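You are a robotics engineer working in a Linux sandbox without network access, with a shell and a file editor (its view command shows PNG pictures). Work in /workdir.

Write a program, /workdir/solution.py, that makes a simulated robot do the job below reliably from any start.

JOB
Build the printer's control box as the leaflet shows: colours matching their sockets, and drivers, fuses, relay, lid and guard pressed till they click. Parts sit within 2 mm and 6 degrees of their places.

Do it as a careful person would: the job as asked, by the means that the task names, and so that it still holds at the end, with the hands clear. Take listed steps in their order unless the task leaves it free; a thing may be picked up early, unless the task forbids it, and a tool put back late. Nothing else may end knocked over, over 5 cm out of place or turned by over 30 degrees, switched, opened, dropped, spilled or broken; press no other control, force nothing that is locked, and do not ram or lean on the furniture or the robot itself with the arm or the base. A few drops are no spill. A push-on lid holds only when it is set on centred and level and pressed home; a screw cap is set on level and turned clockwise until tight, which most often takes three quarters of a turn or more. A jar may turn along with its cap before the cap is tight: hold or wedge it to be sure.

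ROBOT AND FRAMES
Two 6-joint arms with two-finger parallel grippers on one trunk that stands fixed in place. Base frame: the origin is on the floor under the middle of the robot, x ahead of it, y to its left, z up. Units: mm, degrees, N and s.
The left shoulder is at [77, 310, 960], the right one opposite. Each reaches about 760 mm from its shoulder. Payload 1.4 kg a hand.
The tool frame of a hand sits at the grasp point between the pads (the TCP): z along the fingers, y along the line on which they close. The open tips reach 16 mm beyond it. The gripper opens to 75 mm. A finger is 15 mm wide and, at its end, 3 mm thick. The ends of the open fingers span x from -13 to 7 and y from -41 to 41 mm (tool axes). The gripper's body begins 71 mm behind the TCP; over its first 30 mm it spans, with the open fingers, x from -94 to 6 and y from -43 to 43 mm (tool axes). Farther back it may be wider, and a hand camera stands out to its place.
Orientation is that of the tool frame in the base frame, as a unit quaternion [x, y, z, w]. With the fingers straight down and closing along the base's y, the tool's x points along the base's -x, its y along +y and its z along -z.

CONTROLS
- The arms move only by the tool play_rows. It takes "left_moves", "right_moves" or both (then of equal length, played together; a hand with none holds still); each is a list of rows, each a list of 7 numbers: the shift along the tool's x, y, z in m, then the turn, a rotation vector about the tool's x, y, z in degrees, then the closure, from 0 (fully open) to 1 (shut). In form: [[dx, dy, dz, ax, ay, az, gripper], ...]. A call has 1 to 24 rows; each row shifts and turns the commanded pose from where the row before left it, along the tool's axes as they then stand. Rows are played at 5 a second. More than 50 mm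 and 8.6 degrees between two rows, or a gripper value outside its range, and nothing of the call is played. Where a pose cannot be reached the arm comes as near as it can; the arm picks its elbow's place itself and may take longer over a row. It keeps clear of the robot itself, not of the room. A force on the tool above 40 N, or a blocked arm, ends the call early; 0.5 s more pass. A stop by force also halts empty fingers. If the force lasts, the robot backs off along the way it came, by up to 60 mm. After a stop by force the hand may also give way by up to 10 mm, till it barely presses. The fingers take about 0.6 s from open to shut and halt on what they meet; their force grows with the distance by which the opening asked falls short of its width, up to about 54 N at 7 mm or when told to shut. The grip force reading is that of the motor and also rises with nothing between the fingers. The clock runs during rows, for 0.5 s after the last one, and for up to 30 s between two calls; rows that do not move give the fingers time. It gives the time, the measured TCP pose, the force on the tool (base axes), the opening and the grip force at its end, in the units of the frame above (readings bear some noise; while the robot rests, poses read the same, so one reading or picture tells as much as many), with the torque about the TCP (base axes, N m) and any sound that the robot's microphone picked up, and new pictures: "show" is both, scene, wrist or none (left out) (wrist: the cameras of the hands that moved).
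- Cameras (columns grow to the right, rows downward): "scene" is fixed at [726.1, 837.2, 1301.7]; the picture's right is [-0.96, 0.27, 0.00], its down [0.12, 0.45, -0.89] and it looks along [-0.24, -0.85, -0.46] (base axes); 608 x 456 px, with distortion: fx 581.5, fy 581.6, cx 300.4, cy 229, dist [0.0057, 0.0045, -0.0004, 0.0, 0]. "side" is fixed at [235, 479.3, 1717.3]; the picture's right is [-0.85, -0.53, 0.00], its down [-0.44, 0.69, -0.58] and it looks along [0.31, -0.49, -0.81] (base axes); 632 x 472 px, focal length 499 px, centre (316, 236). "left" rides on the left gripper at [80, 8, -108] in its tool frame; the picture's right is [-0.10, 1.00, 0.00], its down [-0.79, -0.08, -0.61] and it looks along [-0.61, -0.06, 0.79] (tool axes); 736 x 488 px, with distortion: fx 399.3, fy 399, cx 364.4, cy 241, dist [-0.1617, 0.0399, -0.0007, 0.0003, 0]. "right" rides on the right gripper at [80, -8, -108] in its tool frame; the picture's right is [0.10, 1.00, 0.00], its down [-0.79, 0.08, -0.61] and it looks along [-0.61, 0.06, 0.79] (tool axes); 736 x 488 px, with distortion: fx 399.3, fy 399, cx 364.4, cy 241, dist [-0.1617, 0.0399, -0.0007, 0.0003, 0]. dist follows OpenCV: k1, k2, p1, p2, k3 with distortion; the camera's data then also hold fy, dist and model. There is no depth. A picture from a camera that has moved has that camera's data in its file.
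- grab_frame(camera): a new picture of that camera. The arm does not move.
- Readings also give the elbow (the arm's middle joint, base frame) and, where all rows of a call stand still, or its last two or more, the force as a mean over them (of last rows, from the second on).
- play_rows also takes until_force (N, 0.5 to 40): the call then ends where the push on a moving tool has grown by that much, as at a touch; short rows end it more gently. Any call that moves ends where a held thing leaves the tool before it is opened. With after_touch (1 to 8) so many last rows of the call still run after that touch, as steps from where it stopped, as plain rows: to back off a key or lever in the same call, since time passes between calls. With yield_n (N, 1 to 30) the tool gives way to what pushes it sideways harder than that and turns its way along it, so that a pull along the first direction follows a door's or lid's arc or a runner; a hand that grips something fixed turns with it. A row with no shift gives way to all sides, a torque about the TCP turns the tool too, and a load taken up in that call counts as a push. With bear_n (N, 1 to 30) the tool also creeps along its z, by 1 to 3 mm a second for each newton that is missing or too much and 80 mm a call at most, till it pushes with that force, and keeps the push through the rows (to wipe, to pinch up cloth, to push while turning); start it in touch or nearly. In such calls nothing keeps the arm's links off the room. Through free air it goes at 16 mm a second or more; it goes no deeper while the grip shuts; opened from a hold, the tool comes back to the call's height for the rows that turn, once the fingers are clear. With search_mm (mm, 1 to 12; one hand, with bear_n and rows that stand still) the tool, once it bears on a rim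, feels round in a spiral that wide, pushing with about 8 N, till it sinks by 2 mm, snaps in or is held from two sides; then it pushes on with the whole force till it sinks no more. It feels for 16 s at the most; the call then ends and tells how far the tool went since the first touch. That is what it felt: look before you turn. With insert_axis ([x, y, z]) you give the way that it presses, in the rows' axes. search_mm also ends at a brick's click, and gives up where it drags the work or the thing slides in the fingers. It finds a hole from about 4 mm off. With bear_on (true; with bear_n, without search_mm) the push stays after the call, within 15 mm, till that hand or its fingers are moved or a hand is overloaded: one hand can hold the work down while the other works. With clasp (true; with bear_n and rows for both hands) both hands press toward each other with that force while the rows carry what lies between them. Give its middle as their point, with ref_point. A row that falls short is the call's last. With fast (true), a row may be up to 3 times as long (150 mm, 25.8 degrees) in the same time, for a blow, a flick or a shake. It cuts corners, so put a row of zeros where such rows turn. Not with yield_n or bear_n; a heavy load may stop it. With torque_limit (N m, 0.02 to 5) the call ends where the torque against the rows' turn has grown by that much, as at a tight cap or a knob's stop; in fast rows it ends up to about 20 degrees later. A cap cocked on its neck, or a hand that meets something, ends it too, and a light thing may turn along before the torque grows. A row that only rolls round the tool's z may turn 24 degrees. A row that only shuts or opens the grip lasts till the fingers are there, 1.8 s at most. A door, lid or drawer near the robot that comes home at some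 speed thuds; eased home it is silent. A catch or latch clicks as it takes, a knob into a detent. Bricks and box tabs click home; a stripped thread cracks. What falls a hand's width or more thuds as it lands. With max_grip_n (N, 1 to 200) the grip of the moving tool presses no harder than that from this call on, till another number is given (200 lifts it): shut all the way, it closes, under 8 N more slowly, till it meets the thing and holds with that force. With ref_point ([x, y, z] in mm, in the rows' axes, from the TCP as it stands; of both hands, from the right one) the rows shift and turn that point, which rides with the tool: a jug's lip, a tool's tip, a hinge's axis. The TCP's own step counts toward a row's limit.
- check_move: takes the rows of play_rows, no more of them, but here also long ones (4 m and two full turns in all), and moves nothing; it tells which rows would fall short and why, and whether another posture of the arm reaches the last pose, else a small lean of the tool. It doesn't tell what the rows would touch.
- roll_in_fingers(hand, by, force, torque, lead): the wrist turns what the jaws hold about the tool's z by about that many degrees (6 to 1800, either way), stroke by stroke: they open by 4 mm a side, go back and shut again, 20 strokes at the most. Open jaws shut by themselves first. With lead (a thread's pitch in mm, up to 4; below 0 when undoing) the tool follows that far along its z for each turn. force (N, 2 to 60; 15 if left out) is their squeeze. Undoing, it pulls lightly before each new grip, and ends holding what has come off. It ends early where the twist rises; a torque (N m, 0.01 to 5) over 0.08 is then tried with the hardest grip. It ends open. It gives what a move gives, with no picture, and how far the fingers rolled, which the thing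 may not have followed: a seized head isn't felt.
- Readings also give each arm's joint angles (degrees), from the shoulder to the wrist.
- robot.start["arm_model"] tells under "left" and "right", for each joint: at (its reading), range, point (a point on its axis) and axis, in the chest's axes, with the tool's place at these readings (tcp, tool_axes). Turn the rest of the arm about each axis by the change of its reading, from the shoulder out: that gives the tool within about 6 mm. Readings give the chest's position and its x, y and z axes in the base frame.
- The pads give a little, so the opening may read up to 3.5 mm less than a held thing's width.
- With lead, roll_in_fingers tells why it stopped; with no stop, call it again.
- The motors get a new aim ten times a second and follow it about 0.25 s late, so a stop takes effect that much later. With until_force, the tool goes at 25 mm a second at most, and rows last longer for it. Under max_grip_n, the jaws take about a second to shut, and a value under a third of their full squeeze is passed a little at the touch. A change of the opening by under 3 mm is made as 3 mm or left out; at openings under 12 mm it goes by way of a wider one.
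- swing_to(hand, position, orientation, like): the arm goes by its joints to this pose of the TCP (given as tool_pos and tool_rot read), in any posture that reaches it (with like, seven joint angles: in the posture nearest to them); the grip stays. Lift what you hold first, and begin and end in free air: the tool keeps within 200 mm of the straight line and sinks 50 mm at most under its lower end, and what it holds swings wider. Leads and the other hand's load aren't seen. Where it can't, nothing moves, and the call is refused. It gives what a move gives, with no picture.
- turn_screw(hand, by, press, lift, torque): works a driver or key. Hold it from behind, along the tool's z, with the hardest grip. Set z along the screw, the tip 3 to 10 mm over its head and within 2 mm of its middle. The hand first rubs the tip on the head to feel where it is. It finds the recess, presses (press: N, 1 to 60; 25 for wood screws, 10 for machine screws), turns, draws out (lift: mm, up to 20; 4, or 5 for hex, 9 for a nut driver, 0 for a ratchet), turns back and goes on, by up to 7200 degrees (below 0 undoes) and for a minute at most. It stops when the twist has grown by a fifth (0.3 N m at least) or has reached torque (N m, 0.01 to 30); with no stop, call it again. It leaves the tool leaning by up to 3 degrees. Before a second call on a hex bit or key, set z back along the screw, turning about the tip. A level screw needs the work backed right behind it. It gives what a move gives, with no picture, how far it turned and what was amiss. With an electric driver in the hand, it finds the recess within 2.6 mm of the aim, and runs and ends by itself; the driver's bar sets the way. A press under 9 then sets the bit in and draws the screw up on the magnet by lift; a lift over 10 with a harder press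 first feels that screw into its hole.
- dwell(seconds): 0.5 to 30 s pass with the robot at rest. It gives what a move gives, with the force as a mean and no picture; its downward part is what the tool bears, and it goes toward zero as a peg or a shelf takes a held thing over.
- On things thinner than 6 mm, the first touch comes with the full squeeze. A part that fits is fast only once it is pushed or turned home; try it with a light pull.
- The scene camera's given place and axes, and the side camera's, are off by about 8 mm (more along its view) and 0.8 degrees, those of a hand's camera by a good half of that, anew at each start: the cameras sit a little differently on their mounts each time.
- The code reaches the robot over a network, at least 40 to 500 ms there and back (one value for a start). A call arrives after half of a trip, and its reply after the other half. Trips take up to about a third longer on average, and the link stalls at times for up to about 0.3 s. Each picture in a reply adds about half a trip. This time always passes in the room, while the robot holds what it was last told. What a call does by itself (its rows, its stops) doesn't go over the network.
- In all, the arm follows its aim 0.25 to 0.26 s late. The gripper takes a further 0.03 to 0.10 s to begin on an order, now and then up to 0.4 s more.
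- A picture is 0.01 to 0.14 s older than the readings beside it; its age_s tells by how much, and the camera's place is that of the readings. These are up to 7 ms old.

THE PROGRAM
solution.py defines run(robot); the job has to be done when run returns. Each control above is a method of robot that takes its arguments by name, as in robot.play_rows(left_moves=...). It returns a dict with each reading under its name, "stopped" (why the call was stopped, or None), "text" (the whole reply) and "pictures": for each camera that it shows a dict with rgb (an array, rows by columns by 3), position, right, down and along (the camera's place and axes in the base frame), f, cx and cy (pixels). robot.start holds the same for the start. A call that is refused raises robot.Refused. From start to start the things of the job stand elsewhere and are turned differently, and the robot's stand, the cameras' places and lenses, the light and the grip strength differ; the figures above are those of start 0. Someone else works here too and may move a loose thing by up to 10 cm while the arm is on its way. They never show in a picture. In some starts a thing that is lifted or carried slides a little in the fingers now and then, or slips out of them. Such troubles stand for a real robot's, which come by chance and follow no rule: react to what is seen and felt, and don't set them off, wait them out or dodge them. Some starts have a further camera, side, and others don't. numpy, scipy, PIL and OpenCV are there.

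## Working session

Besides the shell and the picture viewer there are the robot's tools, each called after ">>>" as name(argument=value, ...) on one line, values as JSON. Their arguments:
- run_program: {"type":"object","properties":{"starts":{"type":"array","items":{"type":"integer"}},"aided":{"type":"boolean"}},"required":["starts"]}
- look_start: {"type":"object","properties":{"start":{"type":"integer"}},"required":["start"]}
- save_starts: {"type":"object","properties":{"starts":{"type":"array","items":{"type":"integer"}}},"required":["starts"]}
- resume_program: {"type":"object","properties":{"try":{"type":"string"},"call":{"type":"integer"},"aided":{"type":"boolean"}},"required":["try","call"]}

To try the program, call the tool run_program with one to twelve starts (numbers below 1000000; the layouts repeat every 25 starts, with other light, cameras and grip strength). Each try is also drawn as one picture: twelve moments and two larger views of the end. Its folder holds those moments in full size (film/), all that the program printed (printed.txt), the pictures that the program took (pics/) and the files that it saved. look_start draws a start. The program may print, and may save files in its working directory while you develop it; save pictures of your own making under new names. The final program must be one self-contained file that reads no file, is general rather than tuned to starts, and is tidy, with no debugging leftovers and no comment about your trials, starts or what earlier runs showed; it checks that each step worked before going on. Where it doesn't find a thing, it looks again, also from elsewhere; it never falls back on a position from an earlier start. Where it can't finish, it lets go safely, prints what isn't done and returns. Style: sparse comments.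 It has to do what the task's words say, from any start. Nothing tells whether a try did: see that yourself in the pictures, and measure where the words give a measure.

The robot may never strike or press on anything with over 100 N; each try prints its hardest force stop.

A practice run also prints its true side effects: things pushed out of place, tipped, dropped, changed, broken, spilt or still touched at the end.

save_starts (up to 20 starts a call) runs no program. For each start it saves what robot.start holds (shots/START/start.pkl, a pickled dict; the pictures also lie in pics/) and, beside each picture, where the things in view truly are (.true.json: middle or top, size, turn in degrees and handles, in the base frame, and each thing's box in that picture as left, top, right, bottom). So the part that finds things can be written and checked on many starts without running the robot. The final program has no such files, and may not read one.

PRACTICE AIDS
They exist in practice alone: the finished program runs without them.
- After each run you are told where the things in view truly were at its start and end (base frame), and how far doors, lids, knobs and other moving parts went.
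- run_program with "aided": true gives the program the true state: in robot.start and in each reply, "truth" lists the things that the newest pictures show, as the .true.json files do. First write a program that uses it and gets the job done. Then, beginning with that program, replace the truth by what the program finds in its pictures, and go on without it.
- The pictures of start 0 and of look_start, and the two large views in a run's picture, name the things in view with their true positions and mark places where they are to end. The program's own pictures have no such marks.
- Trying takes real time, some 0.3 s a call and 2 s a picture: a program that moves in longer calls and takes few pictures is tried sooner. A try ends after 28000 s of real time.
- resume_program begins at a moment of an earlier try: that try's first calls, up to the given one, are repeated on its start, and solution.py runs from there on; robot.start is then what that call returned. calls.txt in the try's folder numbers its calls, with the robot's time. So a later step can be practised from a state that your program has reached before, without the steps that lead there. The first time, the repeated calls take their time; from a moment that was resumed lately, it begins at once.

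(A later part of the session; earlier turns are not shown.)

>>> run_program(starts=[0], aided=true)

```text
start 0: the program ran to its end; ended at 36 s after 21 calls; force stops 0; side effects: none; picture: runs/003_start0/film.png
truly, at the start (base frame, mm): controller case middle [602.0, -50.0, 761.0], turned -179.0 degrees; main board middle [539.0, 133.0, 765.0], turned -90.0 degrees; case fan middle [564.0, -421.0, 759.0], turned -38.0 degrees; stepper driver middle [505.0, 274.0, 765.0], turned -90.0 degrees; stepper driver middle [505.0, 232.0, 765.0], turned -90.0 degrees; stepper driver middle [570.0, 273.0, 765.0], turned -90.0 degrees; stepper driver middle [570.0, 231.0, 765.0], turned -90.0 degrees; blade fuse middle [505.0, 321.0, 764.0], turned -90.0 degrees; blade fuse middle [570.0, 321.0, 764.0], turned -90.0 degrees; relay middle [524.0, -511.0, 758.0], turned -102.0 degrees; case lid middle [529.0, -210.0, 781.0], turned -91.0 degrees; fan guard middle [560.0, -313.0, 758.0], turned -135.0 degrees; lid tray middle [524.0, -288.0, 754.0], turned -91.0 degrees; board tray middle [535.0, 211.0, 755.0], turned -90.0 degrees
truly, at the end (base frame, mm): controller case middle [602.0, -50.0, 761.0], turned -179.0 degrees; main board middle [538.0, 135.0, 765.0], turned -92.0 degrees; case fan middle [564.0, -421.0, 759.0], turned -38.0 degrees; stepper driver middle [506.0, 274.0, 765.0], turned -90.0 degrees; stepper driver middle [505.0, 232.0, 765.0], turned -90.0 degrees; stepper driver middle [571.0, 273.0, 765.0], turned -90.0 degrees; stepper driver middle [570.0, 231.0, 765.0], turned -90.0 degrees; blade fuse middle [506.0, 322.0, 764.0], turned -90.0 degrees; blade fuse middle [571.0, 321.0, 764.0], turned -90.0 degrees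; relay middle [524.0, -511.0, 758.0], turned -102.0 degrees; case lid middle [529.0, -210.0, 781.0], turned -91.0 degrees; fan guard middle [560.0, -313.0, 758.0], turned -135.0 degrees; board tray middle [535.0, 212.0, 755.0], turned -90.0 degrees; lid tray middle [524.0, -288.0, 754.0], turned -91.0 degrees; brass insert middle [680.0, 290.0, 772.0], slid to 0.0 (shut 0.0, open 3.0); sensor block middle [680.0, 290.0, 761.0], turned -82.0 degrees
truly, parts that move: insert press knob slides from 0 (shut) to 75 (open) mm: -0 at the start, -0 to -0 on the way, -0 at the end; fume extractor power switch turns from -7 (shut) to 7 (open) degrees: -7 at the start, -7 to -7 on the way, -7 at the end; brass insert slides from 0 (shut) to 3 (open) mm: 0 at the start, 0 to 0 on the way, 0 at the end
0.4 10.8] rot [ 0.4 -0.9  1. ] F [-2.8, -2.0, -0.9] None [29.8, 59.4, 0.0, 20.7, 47.5, 113.3, 17.5]
right cmd [ 640.   50. 1010.] err [ -1.3 -79.6  11.9] rot [ 0.5 -1.1  0.8] F [-3.1, -1.9, -0.8] None [29.9, 59.8, 0.0, 19.7, 48.0, 113.5, 17.7]
right cmd [600. -50. 900.] err [ 37.6  19.5 119.9] rot [  0.7 -55.5   0.4] F [-1.9, -1.3, -1.0] None [29.9, 60.8, 0.0, 17.8, 49.5, 113.5, 18.0]
right cmd [600. -50. 830.] err [ 38.2  18.6 188.5] rot [  0.6 -55.4   0.2] F [-0.9, 0.1, 1.1] None [29.8, 60.9, 0.0, 17.8, 49.5, 113.5, 18.0]
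right cmd [560. -50. 830.] err [ 56.2  18.1 125.5] rot [ -0.8 -52.2   1.2] F [5.8, 3.8, 1.0] None [30.8, 48.9, 0.0, 53.0, 30.3, 114.1, 18.7]
right cmd [ 530. -210.  880.] err [28.3 18.4 88.2] rot [ -0.8 -52.9  -1.1] F [3.2, 0.3, 0.2] None [15.8, 18.7, 0.0, 98.9, 10.8, 103.6, 10.3]
right cmd [ 560. -313.  850.] err [ 36.9  17.2 136.3] rot [ -0.4 -55.1  -1.3] F [-3.7, -1.0, -1.2] None [0.8, 21.5, 0.0, 92.6, 10.8, 91.6, 1.4]
right cmd [ 560. -313.  790.] err [ 81.3  18.  156.4] rot [ -0.5 -53.3  -1.3] F [-3.5, 0.3, 0.1] None [0.8, 34.2, 0.0, 81.7, 10.7, 91.5, 1.4]
right cmd [ 564. -421.  790.] err [ 84.8  17.  169.9] rot [ -0.7 -55.4  -1.2] F [-5.4, 2.0, -1.2] None [-12.0, 36.7, 0.0, 75.8, 12.6, 81.3, -6.1]
right cmd [ 524. -511.  790.] err [103.4  17.  145.2] rot [ -0.8 -54.9  -1.1] F [-0.5, -0.2, 0.3] None [-22.7, 39.8, 0.0, 75.8, 11.4, 72.8, -12.8]
right cmd [ 400. -400.  950.] err [ 25.4  17.4 -38.9] rot [  0.1 -53.4   0.2] F [2.2, -1.8, 0.7] None [-17.9, -4.8, 0.0, 140.1, -7.2, 75.5, -11.1]
left cmd [540. 280. 900.] err [12.6 20.  12.8] rot [ -0.2 -11.5  -0.7] F [-7.7, 0.9, -3.6] None [-0.1, 57.0, 0.0, 34.6, 76.9, 89.6, -0.7]
left cmd [540. 280. 810.] err [-35.8  20.2  -0.3] rot [-0.3  1.6 -0.3] F [5.9, 0.8, -0.3] None [-0.1, 59.3, 0.0, 55.0, 67.3, 89.6, -0.6]
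left cmd [505. 300. 805.] err [-34.8  17.8   0.9] rot [-0.3  1.6  0.6] F [4.1, -0.3, -0.4] None [-2.4, 50.3, 0.0, 72.8, 58.5, 89.7, -1.9]
left cmd [540. 133. 810.] err [-31.6  18.6  16.2] rot [-0.9 -0.8 -0.7] F [-6.0, 2.3, -0.8] None [16.6, 64.4, 0.0, 41.0, 73.6, 89.4, 16.0]
left cmd [570. 133. 810.] err [-11.1   4.8  -3.5] rot [-3.2 -8.9 -0.7] F [-13.7, 4.2, -3.9] None [16.5, 75.5, 0.0, 22.7, 72.4, 89.4, 16.0]
left cmd [540. 133. 810.] err [-53.4  23.2  -6.9] rot [0.4 2.7 1.1] F [6.2, -2.1, -0.4] None [20.6, 61.9, 0.0, 51.6, 69.1, 89.4, -23.3]
left cmd [540. 133. 810.] err [-50.2  23.1  -3.6] rot [0.2 1.8 1.1] F [4.3, -1.9, -0.8] None [23.3, 54.3, 0.0, 65.0, 62.5, 89.4, -65.5]
```

```bash
cd /workdir; ls runs/003_start0 runs/003_start0/pics | head -80 | tr '\n' ' '; head -c 3000 runs/003_start0/printed.txt; head -5 runs/003_start0/calls.txt | cut -c1-300
```

```text
right cmd [ 420. -110. 1000.] err [ -5.    3.2 -10.9] rot [-0.3  2.6 -0.3] F [1.6, 2.1, -0.1] None [31.5, 15.4, 0.0, 86.0, 54.9, 104.3, 28.7]
time: 1.8
left_tool_pos: [270.0, 455.6, 1005.2]
left_tool_rot: [-0.005, 1.0, -0.003, -0.004]
left_ft_force: [0.6, -1.1, -0.5]
left_mean force: [0.09, -0.27, -0.04]
left_moment: [-0.01, -0.01, -0.01]
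left_grip_width: 75.0
left_grasp_force: 0.1
left_joint angles: [-31.6, 6.4, 0.0, 92.2, 82.0, 90.0, -30.9]
left_elbow: [102.2, 325.9, 1221.8]
right_tool_pos: [415.0, -106.8, 989.1]
right_tool_rot: [0.002, 0.972, -0.003, 0.237]
right_ft_force: [1.6, 2.1, -0.1]
right_mean force: [1.31, 1.28, 0.02]
right_moment: [0.03, 0.06, -0.01]
right_grip_width: 75.0
right_grasp_force: 0.1
right_joint angles: [31.5, 15.4, 0.0, 86.0, 54.9, 104.3, 28.7]
right_elbow: [137.0, -253.1, 1213.9]
right joints allow a turn about the tool's z of: [90.0, -150.0]
chest position: [0.0, 0.0, 960.1]
chest axes: [[1.0, 0.0, 0.0], [0.0, 1.0, 0.0], [0.0, 0.0, 1.0]]
right cmd [ 560. -100. 1010.] err [-10.4  -0.9  -3. ] rot [0.6 1.8 0.3] F [-3.5, -1.8, -0.8] None [27.2, 22.6, 0.0, 84.5, 22.6, 110.9, 17.3]
right cmd [ 640. -130. 1010.] err [-1.  -2.5  8.7] rot [ 0.7 -1.2 -1.1] F [-5.0, -2.2, -2.8] None [19.8, 38.2, 0.0, 60.3, 27.0, 106.8, 12.5]
right cmd [ 640.  -30. 1010.] err [-1.1 -0.4 10.8] rot [ 0.4 -0.9  1. ] F [-2.8, -2.0, -0.9] None [29.8, 59.4, 0.0, 20.7, 47.5, 113.3, 17.5]
right cmd [ 640.   50. 1010.] err [ -1.3 -79.6  11.9] rot [ 0.5 -1.1  0.8] F [-3.1, -1.9, -0.8] None [29.9, 59.8, 0.0, 19.7, 48.0, 113.5, 17.7]
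right cmd [600. -50. 900.] err [ 37.6  19.5 119.9] rot [  0.7 -55.5   0.4] F [-1.9, -1.3, -1.0] None [29.9, 60.8, 0.0, 17.8, 49.5, 113.5, 18.0]
right cmd [600. -50. 830.] err [ 38.2  18.6 188.5] rot [  0.6 -55.4   0.2] F [-0.9, 0.1, 1.1] None [29.8, 60.9, 0.0, 17.8, 49.5, 113.5, 18.0]
right cmd [560. -50. 830.] err [ 56.2  18.1 125.5] rot [ -0.8 -52.2   1.2] F [5.8, 3.8, 1.0] None [30.8, 48.9, 0.0, 53.0, 30.3, 114.1, 18.7]
right cmd [ 530. -210.  880.] err [28.3 18.4 88.2] rot [ -0.8 -52.9  -1.1] F [3.2, 0.3, 0.2] None [15.8, 18.7, 0.0, 98.9, 10.8, 103.6, 10.3]
right cmd [ 560. -313.  850.] err [ 36.9  17.2 136.3] rot [ -0.4 -55.1  -1.3] F [-3.7, -1.0, -1.2] None [0.8, 21.5, 0.0, 92.6, 10.8, 91.6, 1.4]
right cmd [ 560. -313.  790.] err [ 81.3  18.  156.4] rot [ -0.5 -53.3  -1.3] F [-3.5, 0.3, 0.1] None [0.8, 34.2, 0.0, 81.7, 10.7, 91.5, 1.4]
right cmd [ 564. -421.  790.] err [ 84.8  17.  169.9] rot [ -0.7 -55.4  -1.2] F [-5.4, 2.0, -1.2] None [-12.0, 36.7,1 1.8 s play_rows
2 3.8 s play_rows
3 5.4 s play_rows
4 7.2 s play_rows
5 8.1 s play_rows
```

View /workdir/runs/003_start0/film.png

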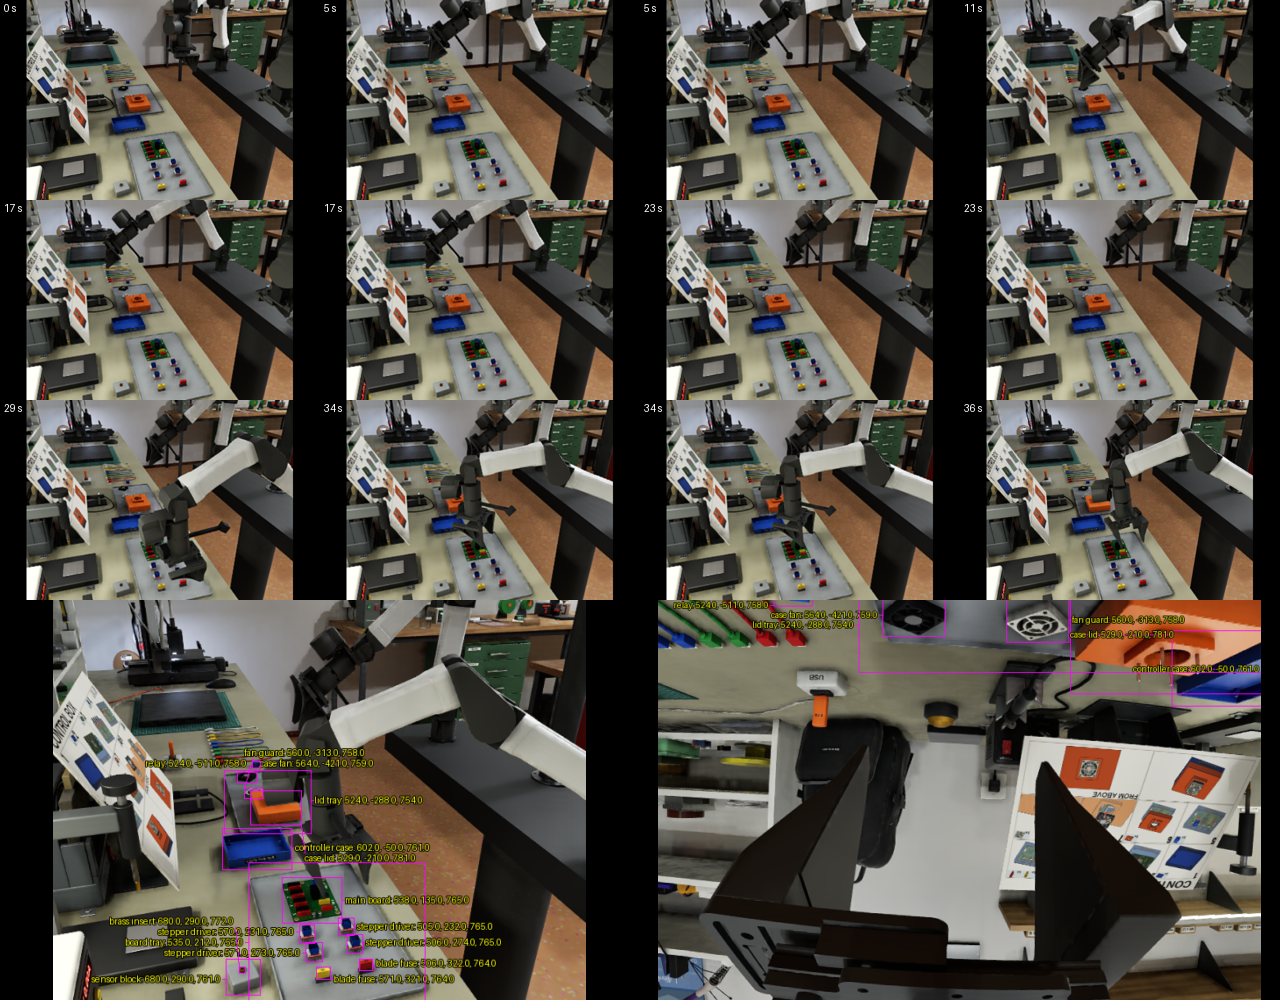

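```bash
cd /workdir; python3 -c "
import cv2,numpy as np
ims=[cv2.imread(f'runs/003_start0/pics/{n}_right.png')[::-1,::-1] for n in ['001','002','003','005']]
cv2.imwrite('v/a.png',np.vstack([np.hstack(ims[i:i+2]) for i in range(0,4,2)]))
ims=[cv2.imread(f'runs/003_start0/pics/{n}_left.png')[::-1,::-1] for n in ['020','021','023','027']]
cv2.imwrite('v/b.png',np.vstack([np.hstack(ims[i:i+2]) for i in range(0,4,2)]))
import pickle
L=pickle.load(open('runs/003_start0/log.pkl','rb'))
print(L[4]['text'][:600]); print(L[4].keys()); print(L[-1]['truth'])
"
```

```text
time: 8.1
left_tool_pos: [270.0, 455.6, 1005.2]
left_tool_rot: [-0.005, 1.0, -0.003, -0.004]
left_ft_force: [-0.1, 0.0, 0.8]
left_moment: [-0.04, 0.03, -0.04]
left_grip_width: 75.0
left_grasp_force: 0.1
left_joint angles: [-31.6, 6.4, 0.0, 92.2, 82.0, 90.0, -30.9]
left_elbow: [102.2, 325.9, 1221.8]
right_tool_pos: [638.7, -29.6, 1021.9]
right_tool_rot: [-0.004, 0.883, 0.007, 0.47]
right_ft_force: [-3.1, -1.9, -0.8]
right_moment: [-0.01, -0.03, 0.05]
right_grip_width: 75.0
right_grasp_force: 0.0
right_joint angles: [29.9, 59.8, 0.0, 19.7, 48.0, 113.5, 17.7]
right_elbow: [275.0, -176.0, 1093.0]

dict_keys(['stopped', 'text', 'time', 'left_tool_pos', 'left_tool_rot', 'left_ft_force', 'left_moment', 'left_grip_width', 'left_grasp_force', 'left_joint angles', 'left_elbow', 'right_tool_pos', 'right_tool_rot', 'right_ft_force', 'right_moment', 'right_grip_width', 'right_grasp_force', 'right_joint angles', 'right_elbow', 'right hand out of reach, approached as far as the arm can', "right joints allow a turn about the tool's z of", 'chest position', 'chest axes', 'truth', 'pictures'])
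[{'name': 'controller case', 'centre': [602.0, -50.0, 761.0], 'size': [124.0, 96.0, 22.0], 'yaw': -179.0, 'tilt': 0, 'foot_top_z': [750.0, 772.0]}, {'name': 'main board', 'centre': [538.0, 135.0, 765.0], 'size': [110.0, 82.0, 22.0], 'yaw': -92.0, 'tilt': 0, 'foot_top_z': [754.0, 776.0]}, {'name': 'case fan', 'centre': [564.0, -421.0, 759.0], 'size': [40.0, 40.0, 10.0], 'yaw': -38.0, 'tilt': 0, 'foot_top_z': [754.0, 764.0]}, {'name': 'stepper driver', 'centre': [506.0, 274.0, 765.0], 'size': [15.0, 20.0, 22.0], 'yaw': -90.0, 'tilt': 0, 'foot_top_z': [754.0, 776.0]}, {'name': 'stepper driver', 'centre': [505.0, 232.0, 765.0], 'size': [15.0, 20.0, 22.0], 'yaw': -90.0, 'tilt': 0, 'foot_top_z': [754.0, 776.0]}, {'name': 'stepper driver', 'centre': [571.0, 273.0, 765.0], 'size': [15.0, 20.0, 22.0], 'yaw': -90.0, 'tilt': 0, 'foot_top_z': [754.0, 776.0]}, {'name': 'stepper driver', 'centre': [570.0, 231.0, 765.0], 'size': [15.0, 20.0, 22.0], 'yaw': -90.0, 'tilt': 0, 'foot_top_z': [754.0, 776.0]}, {'name': 'blade fuse', 'centre': [506.0, 322.0, 764.0], 'size': [6.0, 19.0, 20.0], 'yaw': -90.0, 'tilt': 2, 'foot_top_z': [754.0, 774.0]}, {'name': 'blade fuse', 'centre': [571.0, 321.0, 764.0], 'size': [6.0, 19.0, 20.0], 'yaw': -90.0, 'tilt': 2, 'foot_top_z': [754.0, 774.0]}, {'name': 'relay', 'centre': [524.0, -511.0, 758.0], 'size': [16.0, 19.0, 22.0], 'yaw': -102.0, 'tilt': 90, 'foot_top_z': [750.0, 765.0]}, {'name': 'case lid', 'centre': [529.0, -210.0, 781.0], 'size': [124.0, 96.0, 55.0], 'yaw': -91.0, 'tilt': 0, 'foot_top_z': [754.0, 809.0]}, {'name': 'fan guard', 'centre': [560.0, -313.0, 758.0], 'size': [40.0, 40.0, 9.0], 'yaw': -135.0, 'tilt': 0, 'foot_top_z': [754.0, 763.0]}, {'name': 'board tray', 'centre': [535.0, 212.0, 755.0], 'size': [330.0, 200.0, 10.0], 'yaw': -90.0, 'tilt':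 0, 'foot_top_z': [750.0, 760.0]}, {'name': 'lid tray', 'centre': [524.0, -288.0, 754.0], 'size': [330.0, 200.0, 9.0], 'yaw': -91.0, 'tilt': 0, 'foot_top_z': [750.0, 759.0]}, {'name': 'brass insert', 'centre': [680.0, 290.0, 772.0], 'moves': 'slides', 'axis': [0.0, 0.0, -1.0], 'now': 0.0, 'shut_open': [0.0, 3.0]}, {'name': 'sensor block', 'centre': [680.0, 290.0, 761.0], 'size': [40.0, 40.0, 22.0], 'yaw': -82.0, 'tilt': 0, 'foot_top_z': [750.0, 772.0]}]
```

View /workdir/v/a.png

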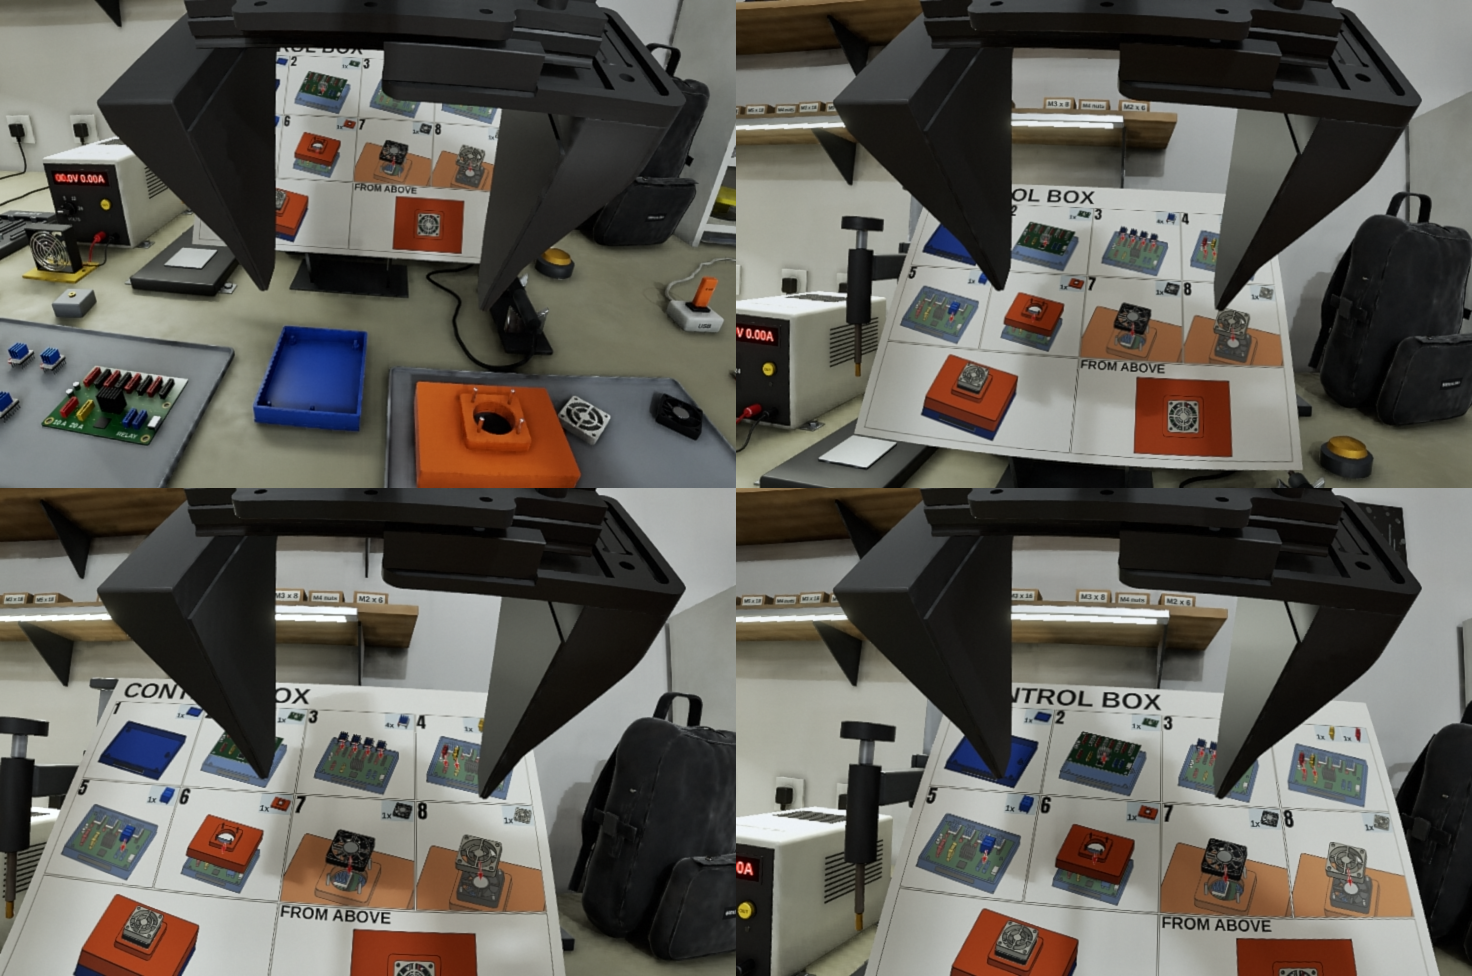

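View /workdir/v/b.png

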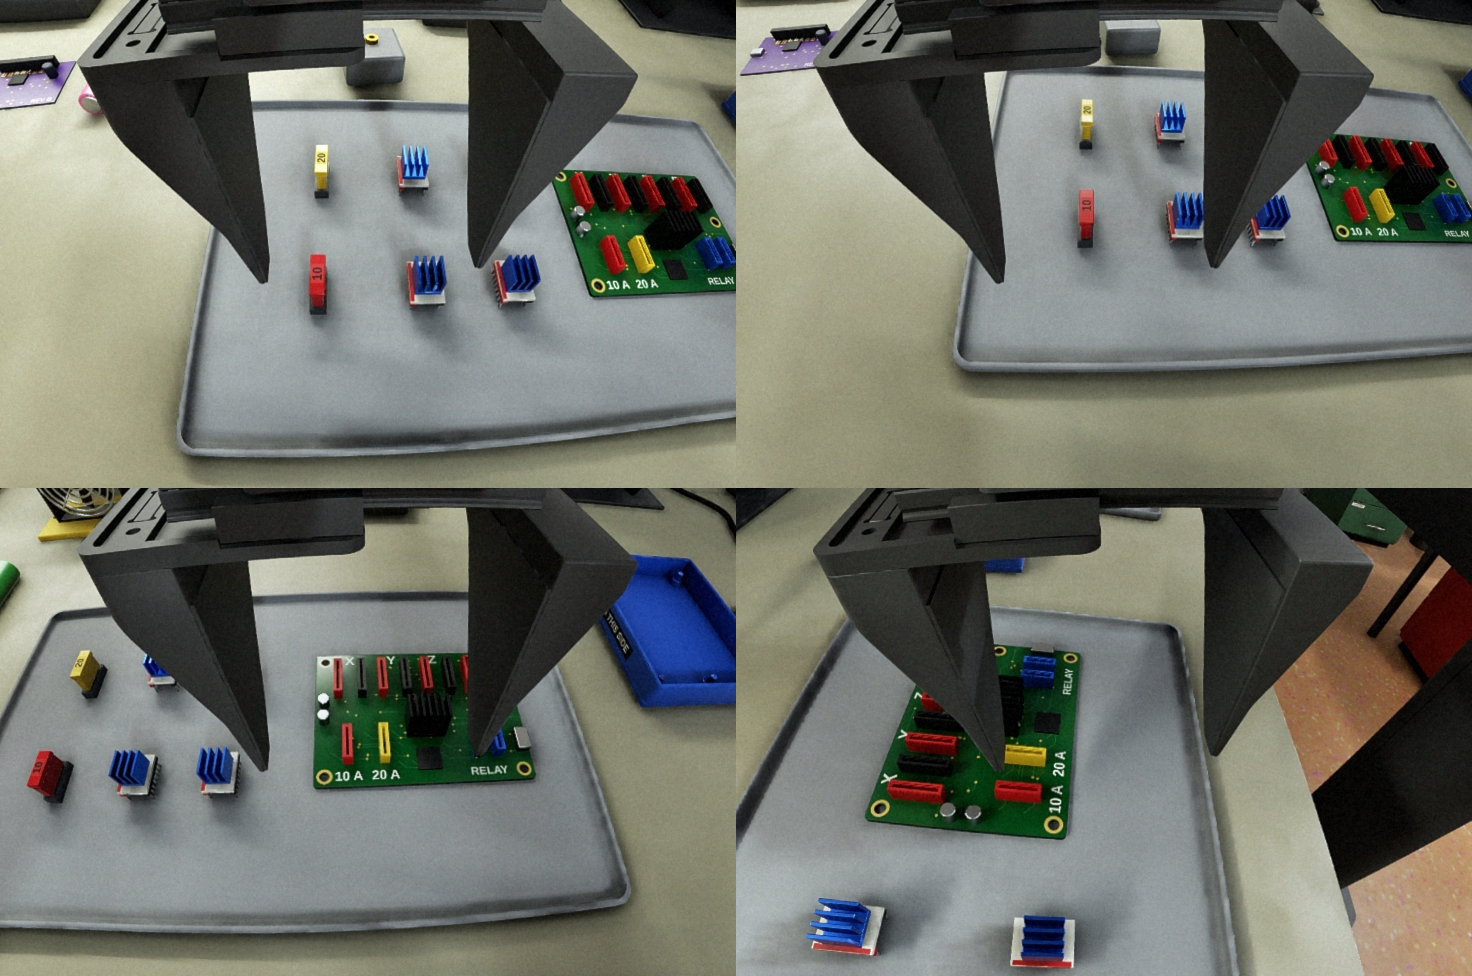

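```bash
cd /workdir; mkdir -p dev; cat > dev/kin.py <<'E'
import numpy as np
from scipy.spatial.transform import Rotation as Rot
def rot(v):
    a=np.linalg.norm(v)
    if a<1e-12: return np.eye(3)
    x,y,z=np.asarray(v)/a
    K=np.array([[0,-z,y],[z,0,-x],[-y,x,0]])
    return np.eye(3)+np.sin(a)*K+(1-np.cos(a))*K@K
def logr(R): return Rot.from_matrix(R).as_rotvec()
def Rx(a): return rot([np.radians(a),0,0])
def Ry(a): return rot([0,np.radians(a),0])
def Rz(a): return rot([0,0,np.radians(a)])
def pose(p=(0,0,0),R=None):
    T=np.eye(4);T[:3,3]=p
    if R is not None:T[:3,:3]=R
    return T
def inv(T): return pose(-T[:3,:3].T@T[:3,3],T[:3,:3].T)
DOWN=np.diag([-1.,1,-1])
USED=[0,1,3,4,5,6]
class Kin:
    def __init__(s,start,h):
        m=start['arm_model'][h]
        C=np.array(start['chest axes'],float).T;c=np.array(start['chest position'],float)
        s.q0=np.array(m['at'])[USED]; s.lim=np.array(m['range'])[USED]
        s.pt=np.array(m['point'])[USED]@C.T+c; a=np.array(m['axis'])[USED]@C.T; s.ax=a/np.linalg.norm(a,axis=1)[:,None]
        s.T0=pose(C@m['tcp']+c,Rot.from_matrix(C@np.array(m['tool_axes']).T).as_matrix())
    def fk(s,q,jac=False):
        T=np.eye(4);P=[];A=[]
        for p,a,d in zip(s.pt,s.ax,np.radians(q-s.q0)):
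            P.append(T[:3,:3]@p+T[:3,3]);A.append(T[:3,:3]@a)
            R=rot(a*d);T=T@pose(p-R@p,R)
        T=T@s.T0
        if not jac:return T
        A=np.array(A)
        return T,np.vstack([np.cross(A,T[:3,3]-np.array(P)).T,A.T])*np.pi/180
    def ik(s,T,q=None):
        q=s.q0.copy() if q is None else np.array(q,float)
        W=np.array([1,1,1,200,200,200.])
        for i in range(60):
            F,J=s.fk(q,True)
            e=np.r_[T[:3,3]-F[:3,3],logr(T[:3,:3]@F[:3,:3].T)]*W
            if np.abs(e).max()<.005:break
            J=J*W[:,None]
            d=np.linalg.solve(J.T@J+.01*np.eye(6),J.T@e)
            q=np.clip(q+d*min(1,20/np.abs(d).max()),s.lim[:,0],s.lim[:,1])
        return q,np.abs(e).max()
def reading(o,h): return pose(o[h+'_tool_pos'],Rot.from_quat(o[h+'_tool_rot']).as_matrix())
E
python3 -c "
import sys;sys.path.insert(0,'dev')
from kin import *
import pickle
np.set_printoptions(precision=2,suppress=True,linewidth=150)
st=pickle.load(open('shots/0/start.pkl','rb'))
L=pickle.load(open('runs/003_start0/log.pkl','rb'))
for h in ['left','right']:
    k=Kin(st,h)
    for o in L[::3]:
        q=np.array(o[h+'_joint angles'])[USED];T=k.fk(q);M=reading(o,h)
        print(h,T[:3,3]-M[:3,3],np.degrees(logr(T[:3,:3]@M[:3,:3].T)),k.ik(M,q)[0]-q)
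    T,J=k.fk(np.array([0,0,90,90,90,0.]),True);print(T);print(J)
k=Kin(st,'left')
for tilt in [-30,-15,0,10,20,30,45]:
  for z in [770,800,850,900]:
    r=[x for x in range(200,800,5) if (lambda a:a[1]<.1 and a[0][2]>15 and abs(a[0][3])<86)(k.ik(pose([x,300,z],Ry(-tilt)@DOWN),[0,40,80,50,90,0]))]
    print(tilt,z,(min(r),max(r)) if r else None,end=' | ')
  print()
"
python3 - <<'E'
import pickle
L=pickle.load(open('/workdir/runs/003_start0/log.pkl','rb'))
print(L[4]['text'][600:])
E
```

```text
left [-0.05  0.07  0.06] [0.03 0.05 0.13] [ 0.   -0.04  0.05 -0.04 -0.05 -0.13]
left [-0.05  0.07  0.06] [0.03 0.05 0.13] [ 0.   -0.04  0.05 -0.04 -0.05 -0.13]
left [-0.05  0.07  0.06] [0.03 0.05 0.13] [ 0.   -0.04  0.05 -0.04 -0.05 -0.13]
left [-0.05  0.07  0.06] [0.03 0.05 0.13] [ 0.   -0.04  0.05 -0.04 -0.05 -0.13]
left [-0.05  0.07  0.06] [0.03 0.05 0.13] [ 0.   -0.04  0.05 -0.04 -0.05 -0.13]
left [ 0.14 -0.15  0.06] [-0.07 -0.01 -0.15] [-0.01 -0.03  0.07 -0.04  0.07  0.14]
left [-0.24 -0.01  0.28] [-0.01  0.09  0.14] [ 0.01 -0.17  0.39 -0.31  0.01 -0.14]
[[  -1.     -0.      0.    281.  ]
 [  -0.      1.     -0.    299.98]
 [  -0.     -0.     -1.   1043.81]
 [   0.      0.      0.      1.  ]]
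[[-0.    1.46 -3.15 -4.19  0.   -0.  ]
 [-3.86 -0.    0.    0.    2.9  -0.77]
 [-0.   -3.51 -3.51  0.77 -0.    0.  ]
 [ 0.    0.    0.    0.    0.02 -0.  ]
 [ 0.    0.02  0.02  0.02 -0.    0.  ]
 [-0.02  0.    0.    0.   -0.    0.02]]
right [-0.28 -0.05  0.34] [-0.02 -0.06  0.01] [-0.04  0.1  -0.06  0.01 -0.06 -0.  ]
right [0.08 0.08 0.18] [ 0.08  0.03 -0.02] [ 0.01 -0.35  0.75 -0.42  0.04 -0.08]
right [0.11 0.44 0.57] [ 0.08 -0.02  0.05] [-0.01 -0.76  1.65 -0.84  0.06 -0.03]
right [-0.16 -0.38  0.67] [-0.05 -0.   -0.04] [ 0.03  0.06  0.07 -0.13 -0.04  0.03]
right [-0.09 -0.23 -0.11] [ 0.03  0.01 -0.09] [ 0.02 -0.   -0.02  0.02 -0.04 -0.07]
right [ 0.32 -0.3   0.43] [-0.09 -0.07  0.05] [ 0.03 -0.    0.06  0.01  0.02  0.1 ]
right [ 0.2  -0.25  0.18] [ 0.02  0.03 -0.01] [ 0.04 -0.05  0.11 -0.1   0.04  0.01]
[[  -1.      0.      0.    280.98]
 [   0.      1.      0.   -300.06]
 [  -0.      0.     -1.   1043.81]
 [   0.      0.      0.      1.  ]]
[[ 0.    1.46 -3.15 -4.19 -0.   -0.  ]
 [ 3.86 -0.    0.    0.   -2.9   0.77]
 [-0.   -3.51 -3.51  0.77  0.    0.  ]
 [ 0.    0.    0.    0.   -0.02  0.  ]
 [ 0.    0.02  0.02  0.02  0.    0.  ]
 [ 0.02  0.   -0.    0.   -0.   -0.02]]
-30 770 (200, 405) | -30 800 (200, 395) | -30 850 (200, 365) | -30 900 (200, 310) | 
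-15 770 (200, 485) | -15 800 (200, 475) | -15 850 (200, 450) | -15 900 (200, 415) | 
0 770 (200, 545) | 0 800 (200, 545) | 0 850 (200, 530) | 0 900 (200, 510) | 
10 770 (200, 590) | 10 800 (200, 585) | 10 850 (200, 575) | 10 900 (200, 560) | 
20 770 (200, 630) | 20 800 (200, 630) | 20 850 (200, 620) | 20 900 (200, 600) | 
30 770 (240, 675) | 30 800 (210, 670) | 30 850 (200, 660) | 30 900 (200, 645) | 
45 770 (305, 730) | 45 800 (295, 730) | 45 850 (200, 725) | 45 900 (200, 715) | 
right hand out of reach, approached as far as the arm can: row 1 (row 1: the arm is stretched; short by 24.0 mm and 0.0 degrees)
right joints allow a turn about the tool's z of: [100.0, 0.0]
chest position: [0.0, 0.0, 960.1]
chest axes: [[1.0, 0.0, 0.0], [0.0, 1.0, 0.0], [0.0, 0.0, 1.0]]
```

```bash
cd /workdir; cat > dev/arm.py <<'E'
import pickle
from kin import *
np.set_printoptions(precision=2, suppress=True,linewidth=170)
LOG=[]
class Arm:
    def __init__(s,robot,h):
        s.r=robot; s.h=h; s.g=0.; s.k=Kin(robot.start,h)
        s.T=reading(robot.start,h); s.q=s.k.ik(s.T)[0]; s.o=robot.start
    def rows(s,Ts,g=None,show='wrist',still=1,tag='',**k):
        if g is not None: s.g=g
        rows=[]
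        for T in Ts:
            D=inv(s.T)@T
            rows.append([float(x) for x in list(D[:3,3]/1000)+list(np.degrees(logr(D[:3,:3])))+[s.g]]); s.T=T
        rows+= [[0.]*6+[float(s.g)]]*still
        while rows:
            kk=dict(k)
            if len(rows)<=24 and show: kk['show']=show
            o=s.r.play_rows(**{s.h+'_moves':rows[:24]},**kk); rows=rows[24:]
        s.q=s.k.ik(s.T,s.q)[0]; s.o=o
        o['cmd']=s.T.copy();o['qcmd']=s.q.copy();o['hand']=s.h;o['tag']=tag;o['g']=s.g
        LOG.append(o)
        for kk in o:
            if 'reach' in kk or 'sound' in kk: print('!!',kk,o[kk])
        if o['stopped']: print('STOP',o['stopped'])
        return o
    def go(s,T,step=30,**k):
        q,e=s.k.ik(T,s.q)
        if e>.1 or q[2]<12: print('unreachable',T[:3,3],q); return
        rv=logr(s.T[:3,:3].T@T[:3,:3]);d=T[:3,3]-s.T[:3,3]
        n=int(max(1,np.ceil(np.linalg.norm(d)/step),np.ceil(np.degrees(np.linalg.norm(rv))/8)))
        return s.rows([s.k.fk(s.q+(q-s.q)*(i+1)/n) for i in range(n-1)]+[T],**k)
    def qm(s): return np.array(s.o[s.h+'_joint angles'])[USED]
    def goc(s,T,**k):
        kk=dict(k);kk['show']=None
        if s.go(pose([0,0,12])@T,**kk) is None: return
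        M=reading(s.o,s.h)
        return s.go(pose([0,0,T[2,3]-M[2,3]])@s.T,**k)
def tool(p,yaw=0,tilt=0): return pose(p,Rz(yaw)@Ry(-tilt)@DOWN)
def save(): pickle.dump(LOG,open('log.pkl','wb'))
E
cat > solution.py <<'E'
import sys; sys.path.insert(0,'/workdir/dev')
from arm import *
def run(robot):
    R=Arm(robot,'right');L=Arm(robot,'left')
    R.go(tool([300,-300,960]),show=None)
    L.go(tool([410,133,900]))
    L.go(tool([430,133,850]))
    q0=L.q.copy()
    seq=list(np.arange(0,3.1,.3))+list(np.arange(2.7,-3.1,-.3))+list(np.arange(-2.7,.1,.3))
    sg=np.array([1,1,-1,1,1,1.])
    for a in seq:
        o=L.rows([L.k.fk(q0+sg*a)],tag='fric')
        print('%.1f'%a,L.qm()-q0,L.q-L.qm(),o['left_ft_force'])
    for yaw in [0,-45,-90,-120,45,90]:
        for tilt,back in [(0,0),(0,40),(20,30)]:
            p=np.array([387,133,812.])+Rz(yaw)@[back,0,0]
            L.goc(tool(p,yaw,tilt),tag='board')
    L.go(tool([380,250,850]),show=None)
    for yaw in [90,45,0,-45,-90]:
        for tilt,back in [(0,30),(25,0)]:
            p=np.array([380,290,808.])+Rz(yaw)@[back,0,0]
            L.goc(tool(p,yaw,tilt),tag='drv')
    L.go(tool([330,450,900]),show=None)
    for g in [0,.2,.4,.6,.8,1]:
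        L.go(tool([330,450,830]),g=g,still=4,tag='fing')
    L.go(tool([300,400,950]),g=0,show=None)
    R.go(tool([411,-39,900]))
    for yaw in [0,45,90,-45,-80]:
        for tilt,back in [(0,30),(20,10)]:
            p=np.array([411,-39,835.])+Rz(yaw)@[back,0,0]
            R.goc(tool(p,yaw,tilt),tag='case')
    R.go(tool([384,-217,900]))
    for yaw in [-80,-45,0,45,90]:
        for tilt,back in [(0,30),(20,10)]:
            p=np.array([384,-217,850.])+Rz(yaw)@[back,0,0]
            R.goc(tool(p,yaw,tilt),tag='lid')
    R.go(tool([361,-335,880]),show=None)
    for nm,c in [('guard',[361,-335,805]),('fan',[334,-430,795]),('relay',[483,-507,795])]:
      for yaw in [0,-45,-90] if nm=='guard' else [-100,-45,0,45]:
        for tilt,back in [(0,30),(20,10)]:
            p=np.array(c)+Rz(yaw)@[back,0,0]
            R.goc(tool(p,yaw,tilt),tag=nm)
    R.go(tool([400,-400,950]),show=None)
    R.go(tool([520,-200,1000],10,30),show=None)
    for y in [-130,-50,30]:
        R.go(tool([600,y,1000],0,40),tag='leaf')
        R.go(tool([600,y,940],0,40),tag='leaf')
    save()
E
```

```text
(no output)
```

>>> run_program(starts=[6])

```text
start 6: the program ran to its end; ended at 275 s after 195 calls; force stops 0; side effects: none; picture: runs/004_start6/film.png
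truly, at the start (base frame, mm): controller case middle [411.0, -39.0, 761.0], turned -89.0 degrees; main board middle [387.0, 133.0, 765.0], turned -88.0 degrees; case fan middle [334.0, -430.0, 759.0], turned 150.0 degrees; stepper driver middle [347.0, 271.0, 765.0], turned -88.0 degrees; stepper driver middle [348.0, 229.0, 765.0], turned -88.0 degrees; stepper driver middle [412.0, 274.0, 765.0], turned -88.0 degrees; stepper driver middle [413.0, 232.0, 765.0], turned -88.0 degrees; blade fuse middle [345.0, 319.0, 764.0], turned -88.0 degrees; blade fuse middle [410.0, 321.0, 764.0], turned -88.0 degrees; relay middle [483.0, -507.0, 758.0], turned 98.0 degrees; case lid middle [384.0, -217.0, 781.0], turned 33.0 degrees; fan guard middle [361.0, -335.0, 758.0], turned -51.0 degrees; board tray middle [379.0, 210.0, 755.0], turned -88.0 degrees; lid tray middle [370.0, -301.0, 754.0], turned -86.0 degrees; brass insert middle [530.0, 290.0, 772.0], slid to 0.0 (shut 0.0, open 3.0); sensor block middle [530.0, 290.0, 761.0], turned -82.0 degrees
truly, at the end (base frame, mm): controller case middle [411.0, -39.0, 761.0], turned -89.0 degrees; main board middle [387.0, 133.0, 765.0], turned -88.0 degrees; case fan middle [334.0, -430.0, 759.0], turned 150.0 degrees; stepper driver middle [347.0, 271.0, 765.0], turned -88.0 degrees; stepper driver middle [348.0, 229.0, 765.0], turned -88.0 degrees; stepper driver middle [412.0, 274.0, 765.0], turned -88.0 degrees; stepper driver middle [413.0, 232.0, 765.0], turned -88.0 degrees; blade fuse middle [345.0, 319.0, 764.0], turned -88.0 degrees; blade fuse middle [410.0, 321.0, 764.0], turned -88.0 degrees; relay middle [483.0, -507.0, 758.0], turned 98.0 degrees; case lid middle [384.0, -217.0, 781.0], turned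 33.0 degrees; fan guard middle [361.0, -335.0, 758.0], turned -51.0 degrees; leaflet middle [676.0, -65.0, 919.0], turned -90.0 degrees; spent carbon filter middle [761.0, -30.0, 887.0], turned -90.0 degrees; soldering iron cord middle [606.0, -228.0, 756.0]; insert press knob middle [716.0, 180.0, 980.0], slid to -0.0 (shut 0.0, open 75.0)
truly, parts that move: brass insert slides from 0 (shut) to 3 (open) mm: 0 at the start, 0 to 0 on the way, 0 at the end; insert press knob slides from 0 (shut) to 75 (open) mm: -0 at the start, -0 to -0 on the way, -0 at the end
  1.01] [-0.43 -1.71  1.06 -0.94 -0.8  -1.01] [3.1, -2.1, -0.6]
-0.3 [-0.07  1.61 -1.06  0.84  0.2   0.51] [-0.23 -1.91  1.36 -1.14 -0.5  -0.81] [4.3, -1.7, 0.5]
-0.6 [-0.27  1.51 -0.56  0.34 -0.1   0.21] [-0.33 -2.11  1.16 -0.94 -0.5  -0.81] [4.0, -1.2, -1.1]
-0.9 [-0.57  1.21 -0.16  0.14 -0.4  -0.19] [-0.33 -2.11  1.06 -1.04 -0.5  -0.71] [3.3, -1.0, -1.0]
-1.2 [-0.77  0.71  0.24 -0.36 -0.4  -0.49] [-0.43 -1.91  0.96 -0.84 -0.8  -0.71] [4.7, -2.3, -0.1]
-1.5 [-1.07  0.61  0.44 -0.56 -0.7  -0.79] [-0.43 -2.11  1.06 -0.94 -0.8  -0.71] [3.8, -1.8, -0.1]
-1.8 [-1.47  0.51  0.34 -0.46 -1.1  -1.19] [-0.33 -2.31  1.46 -1.34 -0.7  -0.61] [4.5, -2.4, -0.1]
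-2.1 [-1.57 -0.09  1.04 -1.16 -1.2  -1.29] [-0.53 -2.01  1.06 -0.94 -0.9  -0.81] [3.8, -1.9, -0.1]
-2.4 [-1.97 -0.09  1.04 -1.26 -1.8  -1.59] [-0.43 -2.31  1.36 -1.14 -0.6  -0.81] [4.0, -2.3, 1.1]
-2.7 [-2.37 -0.69  1.64 -1.76 -1.9  -1.99] [-0.33 -2.01  1.06 -0.94 -0.8  -0.71] [5.2, -1.7, 0.0]
-3.0 [-2.57 -0.79  1.74 -1.86 -2.3  -2.29] [-0.43 -2.21  1.26 -1.14 -0.7  -0.71] [3.9, -1.3, -0.4]
-2.7 [-2.67 -0.79  1.74 -1.86 -2.3  -2.29] [-0.03 -1.91  0.96 -0.84 -0.4  -0.41] [4.8, -2.0, 0.2]
-2.4 [-2.47 -0.79  1.74 -1.86 -2.2  -2.29] [ 0.07 -1.61  0.66 -0.54 -0.2  -0.11] [2.1, -0.7, -0.4]
-2.1 [-2.37 -0.79  1.74 -1.86 -2.2  -2.19] [ 0.27 -1.31  0.36 -0.24  0.1   0.09] [2.1, -0.5, -1.4]
-1.8 [-2.27 -0.79  1.84 -1.86 -2.2  -2.19] [ 0.47 -1.01 -0.04  0.06  0.4   0.39] [2.6, -0.1, -0.9]
-1.5 [-1.97 -0.79  1.84 -1.86 -2.1  -2.19] [ 0.47 -0.71 -0.34  0.36  0.6   0.69] [1.1, 0.0, -0.3]
-1.2 [-1.57 -0.89  1.84 -1.86 -1.7  -1.79] [ 0.37 -0.31 -0.64  0.66  0.5   0.59] [0.3, 0.5, -0.8]
-0.9 [-1.37 -0.79  1.74 -1.76 -1.6  -1.59] [ 0.47 -0.11 -0.84  0.86  0.7   0.69] [-1.6, 1.4, -0.3]
-0.6 [-0.97 -0.79  1.74 -1.36 -1.   -1.19] [ 0.37  0.19 -1.14  0.76  0.4   0.59] [-3.0, 1.9, -1.2]
-0.3 [-0.77 -0.79  1.74 -1.36 -0.9  -1.09] [ 0.47  0.49 -1.44  1.06  0.6   0.79] [-2.1, 1.7, -0.1]
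-0.0 [-0.37 -0.79  1.24 -0.96 -0.4  -0.59] [ 0.37  0.79 -1.24  0.96  0.4   0.59] [-2.3, 1.2, -0.8]
unreachable [412.74 -48.85 847.  ] [ 37.29  44.81  71.8   72.86 107.7  118.  ]
unreachable [ 504.21 -528.21  807.  ] [-28.62  81.56  11.47  86.57  90.    16.39]
unreachable [ 513. -507.  807.] [-22.61  85.88   2.52  88.    90.01 -22.65]
unreachable [ 600.  -50. 1000.] [ 28.17  57.25  22.    63.83 107.65  22.2 ]
unreachable [ 600.   30. 1000.] [ 35.25  69.02   2.    72.78 111.68  27.92]
unreachable [600.  30. 940.] [ 35.25  74.69   2.    67.86 111.71  28.14]
```

```bash
cd /workdir; head -12 runs/004_start6/printed.txt; cat > dev/sheet.py <<'E'
import cv2,numpy as np,pickle,sys
def pics(run,tag):
    L=pickle.load(open(f'/workdir/runs/{run}/log.pkl','rb'))
    return [o for o in L if o.get('tag')==tag and o.get('pictures')]
def up(o,h=None): return np.ascontiguousarray(o['pictures'][h or o['hand']]['rgb'][::-1,::-1,::-1])
def sheet(ims,cols,fn,scale=1,label=True):
    ims=[cv2.resize(im,None,fx=scale,fy=scale,interpolation=cv2.INTER_CUBIC if scale>1 else cv2.INTER_AREA) if scale!=1 else im.copy() for im in ims]
    H=max(i.shape[0] for i in ims);W=max(i.shape[1] for i in ims)
    out=np.zeros((H*((len(ims)+cols-1)//cols),W*cols,3),np.uint8)
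    for i,im in enumerate(ims):
        if label: cv2.putText(im,str(i),(4,18),0,.6,(0,255,255),2)
        out[i//cols*H:i//cols*H+im.shape[0],i%cols*W:i%cols*W+im.shape[1]]=im
    cv2.imwrite(fn,out)
def proj(c,P):
    P=np.atleast_2d(P)-c['position'];x=P@c['right'];y=P@c['down'];z=P@c['along']
    x,y=x/z,y/z;d=c.get('dist',np.zeros(5));r=x*x+y*y;k=1+d[0]*r+d[1]*r*r
    return np.c_[c['cx']+c['f']*(x*k+2*d[2]*x*y+d[3]*(r+2*x*x)),c['cy']+c.get('fy',c['f'])*(y*k+d[2]*(r+2*y*y)+2*d[3]*x*y)]
def crop(o,P,w,h):
    c=o['pictures'][o['hand']];u,v=proj(c,P)[0];im=up(o);u=im.shape[1]-1-u;v=im.shape[0]-1-v
    return cv2.getRectSubPix(im,(w,h),(float(round(u))+.5*(1-w%2),float(round(v))+.5*(1-h%2)))
E
python3 -c "
import sys;sys.path.insert(0,'dev')
from sheet import *
P=pics('004_start6','leaf');print(len(P))
sheet([up(o) for o in P],2,'v/a.png')
P=pics('004_start6','board');print(len(P))
sheet([crop(o,[387,133,760],380,300) for o in P],5,'v/b.png')
"
```

```text
0.0 [ 0.33 -0.99  0.54  0.84  0.3   0.81] [-0.33  0.99 -0.54 -0.84 -0.3  -0.81] [-3.3, 1.2, -0.4]
0.3 [ 0.33 -0.99  0.44  0.84  0.4   0.91] [-0.03  1.29 -0.74 -0.54 -0.1  -0.61] [-4.5, 0.8, -0.3]
0.6 [ 0.53 -0.69  0.34  0.84  0.5   0.91] [ 0.07  1.29 -0.94 -0.24  0.1  -0.31] [-3.6, 1.6, -0.2]
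0.9 [ 0.63 -0.59  0.34  0.84  0.5   0.91] [ 0.27  1.49 -1.24  0.06  0.4  -0.01] [-3.8, 2.2, -0.4]
1.2 [ 0.73 -0.19 -0.06  0.84  0.6   0.91] [ 0.47  1.39 -1.14  0.36  0.6   0.29] [-3.4, 2.1, -0.4]
1.5 [ 1.03 -0.19 -0.06  0.84  0.7   0.91] [ 0.47  1.69 -1.44  0.66  0.8   0.59] [-3.1, 1.4, -0.1]
1.8 [ 1.43  0.21 -0.46  0.94  1.3   1.01] [ 0.37  1.59 -1.34  0.86  0.5   0.79] [-4.3, 2.0, -1.5]
2.1 [ 1.63  0.71 -0.96  1.44  1.4   1.31] [ 0.47  1.39 -1.14  0.66  0.7   0.79] [-4.4, 2.0, -0.4]
2.4 [ 2.03  0.71 -0.96  1.54  1.8   1.71] [ 0.37  1.69 -1.44  0.86  0.6   0.69] [-5.2, 2.7, -1.0]
2.7 [ 2.23  1.31 -1.76  2.04  2.    2.01] [ 0.47  1.39 -0.94  0.66  0.7   0.69] [-3.7, 2.7, -0.2]
3.0 [ 2.53  1.51 -1.86  2.24  2.4   2.11] [ 0.47  1.49 -1.14  0.76  0.6   0.89] [-4.4, 2.8, -0.8]
2.7 [ 2.53  1.71 -1.86  2.34  2.3   2.21] [ 0.17  0.99 -0.84  0.36  0.4   0.49] [-2.4, 1.8, -0.1]
3
18
```

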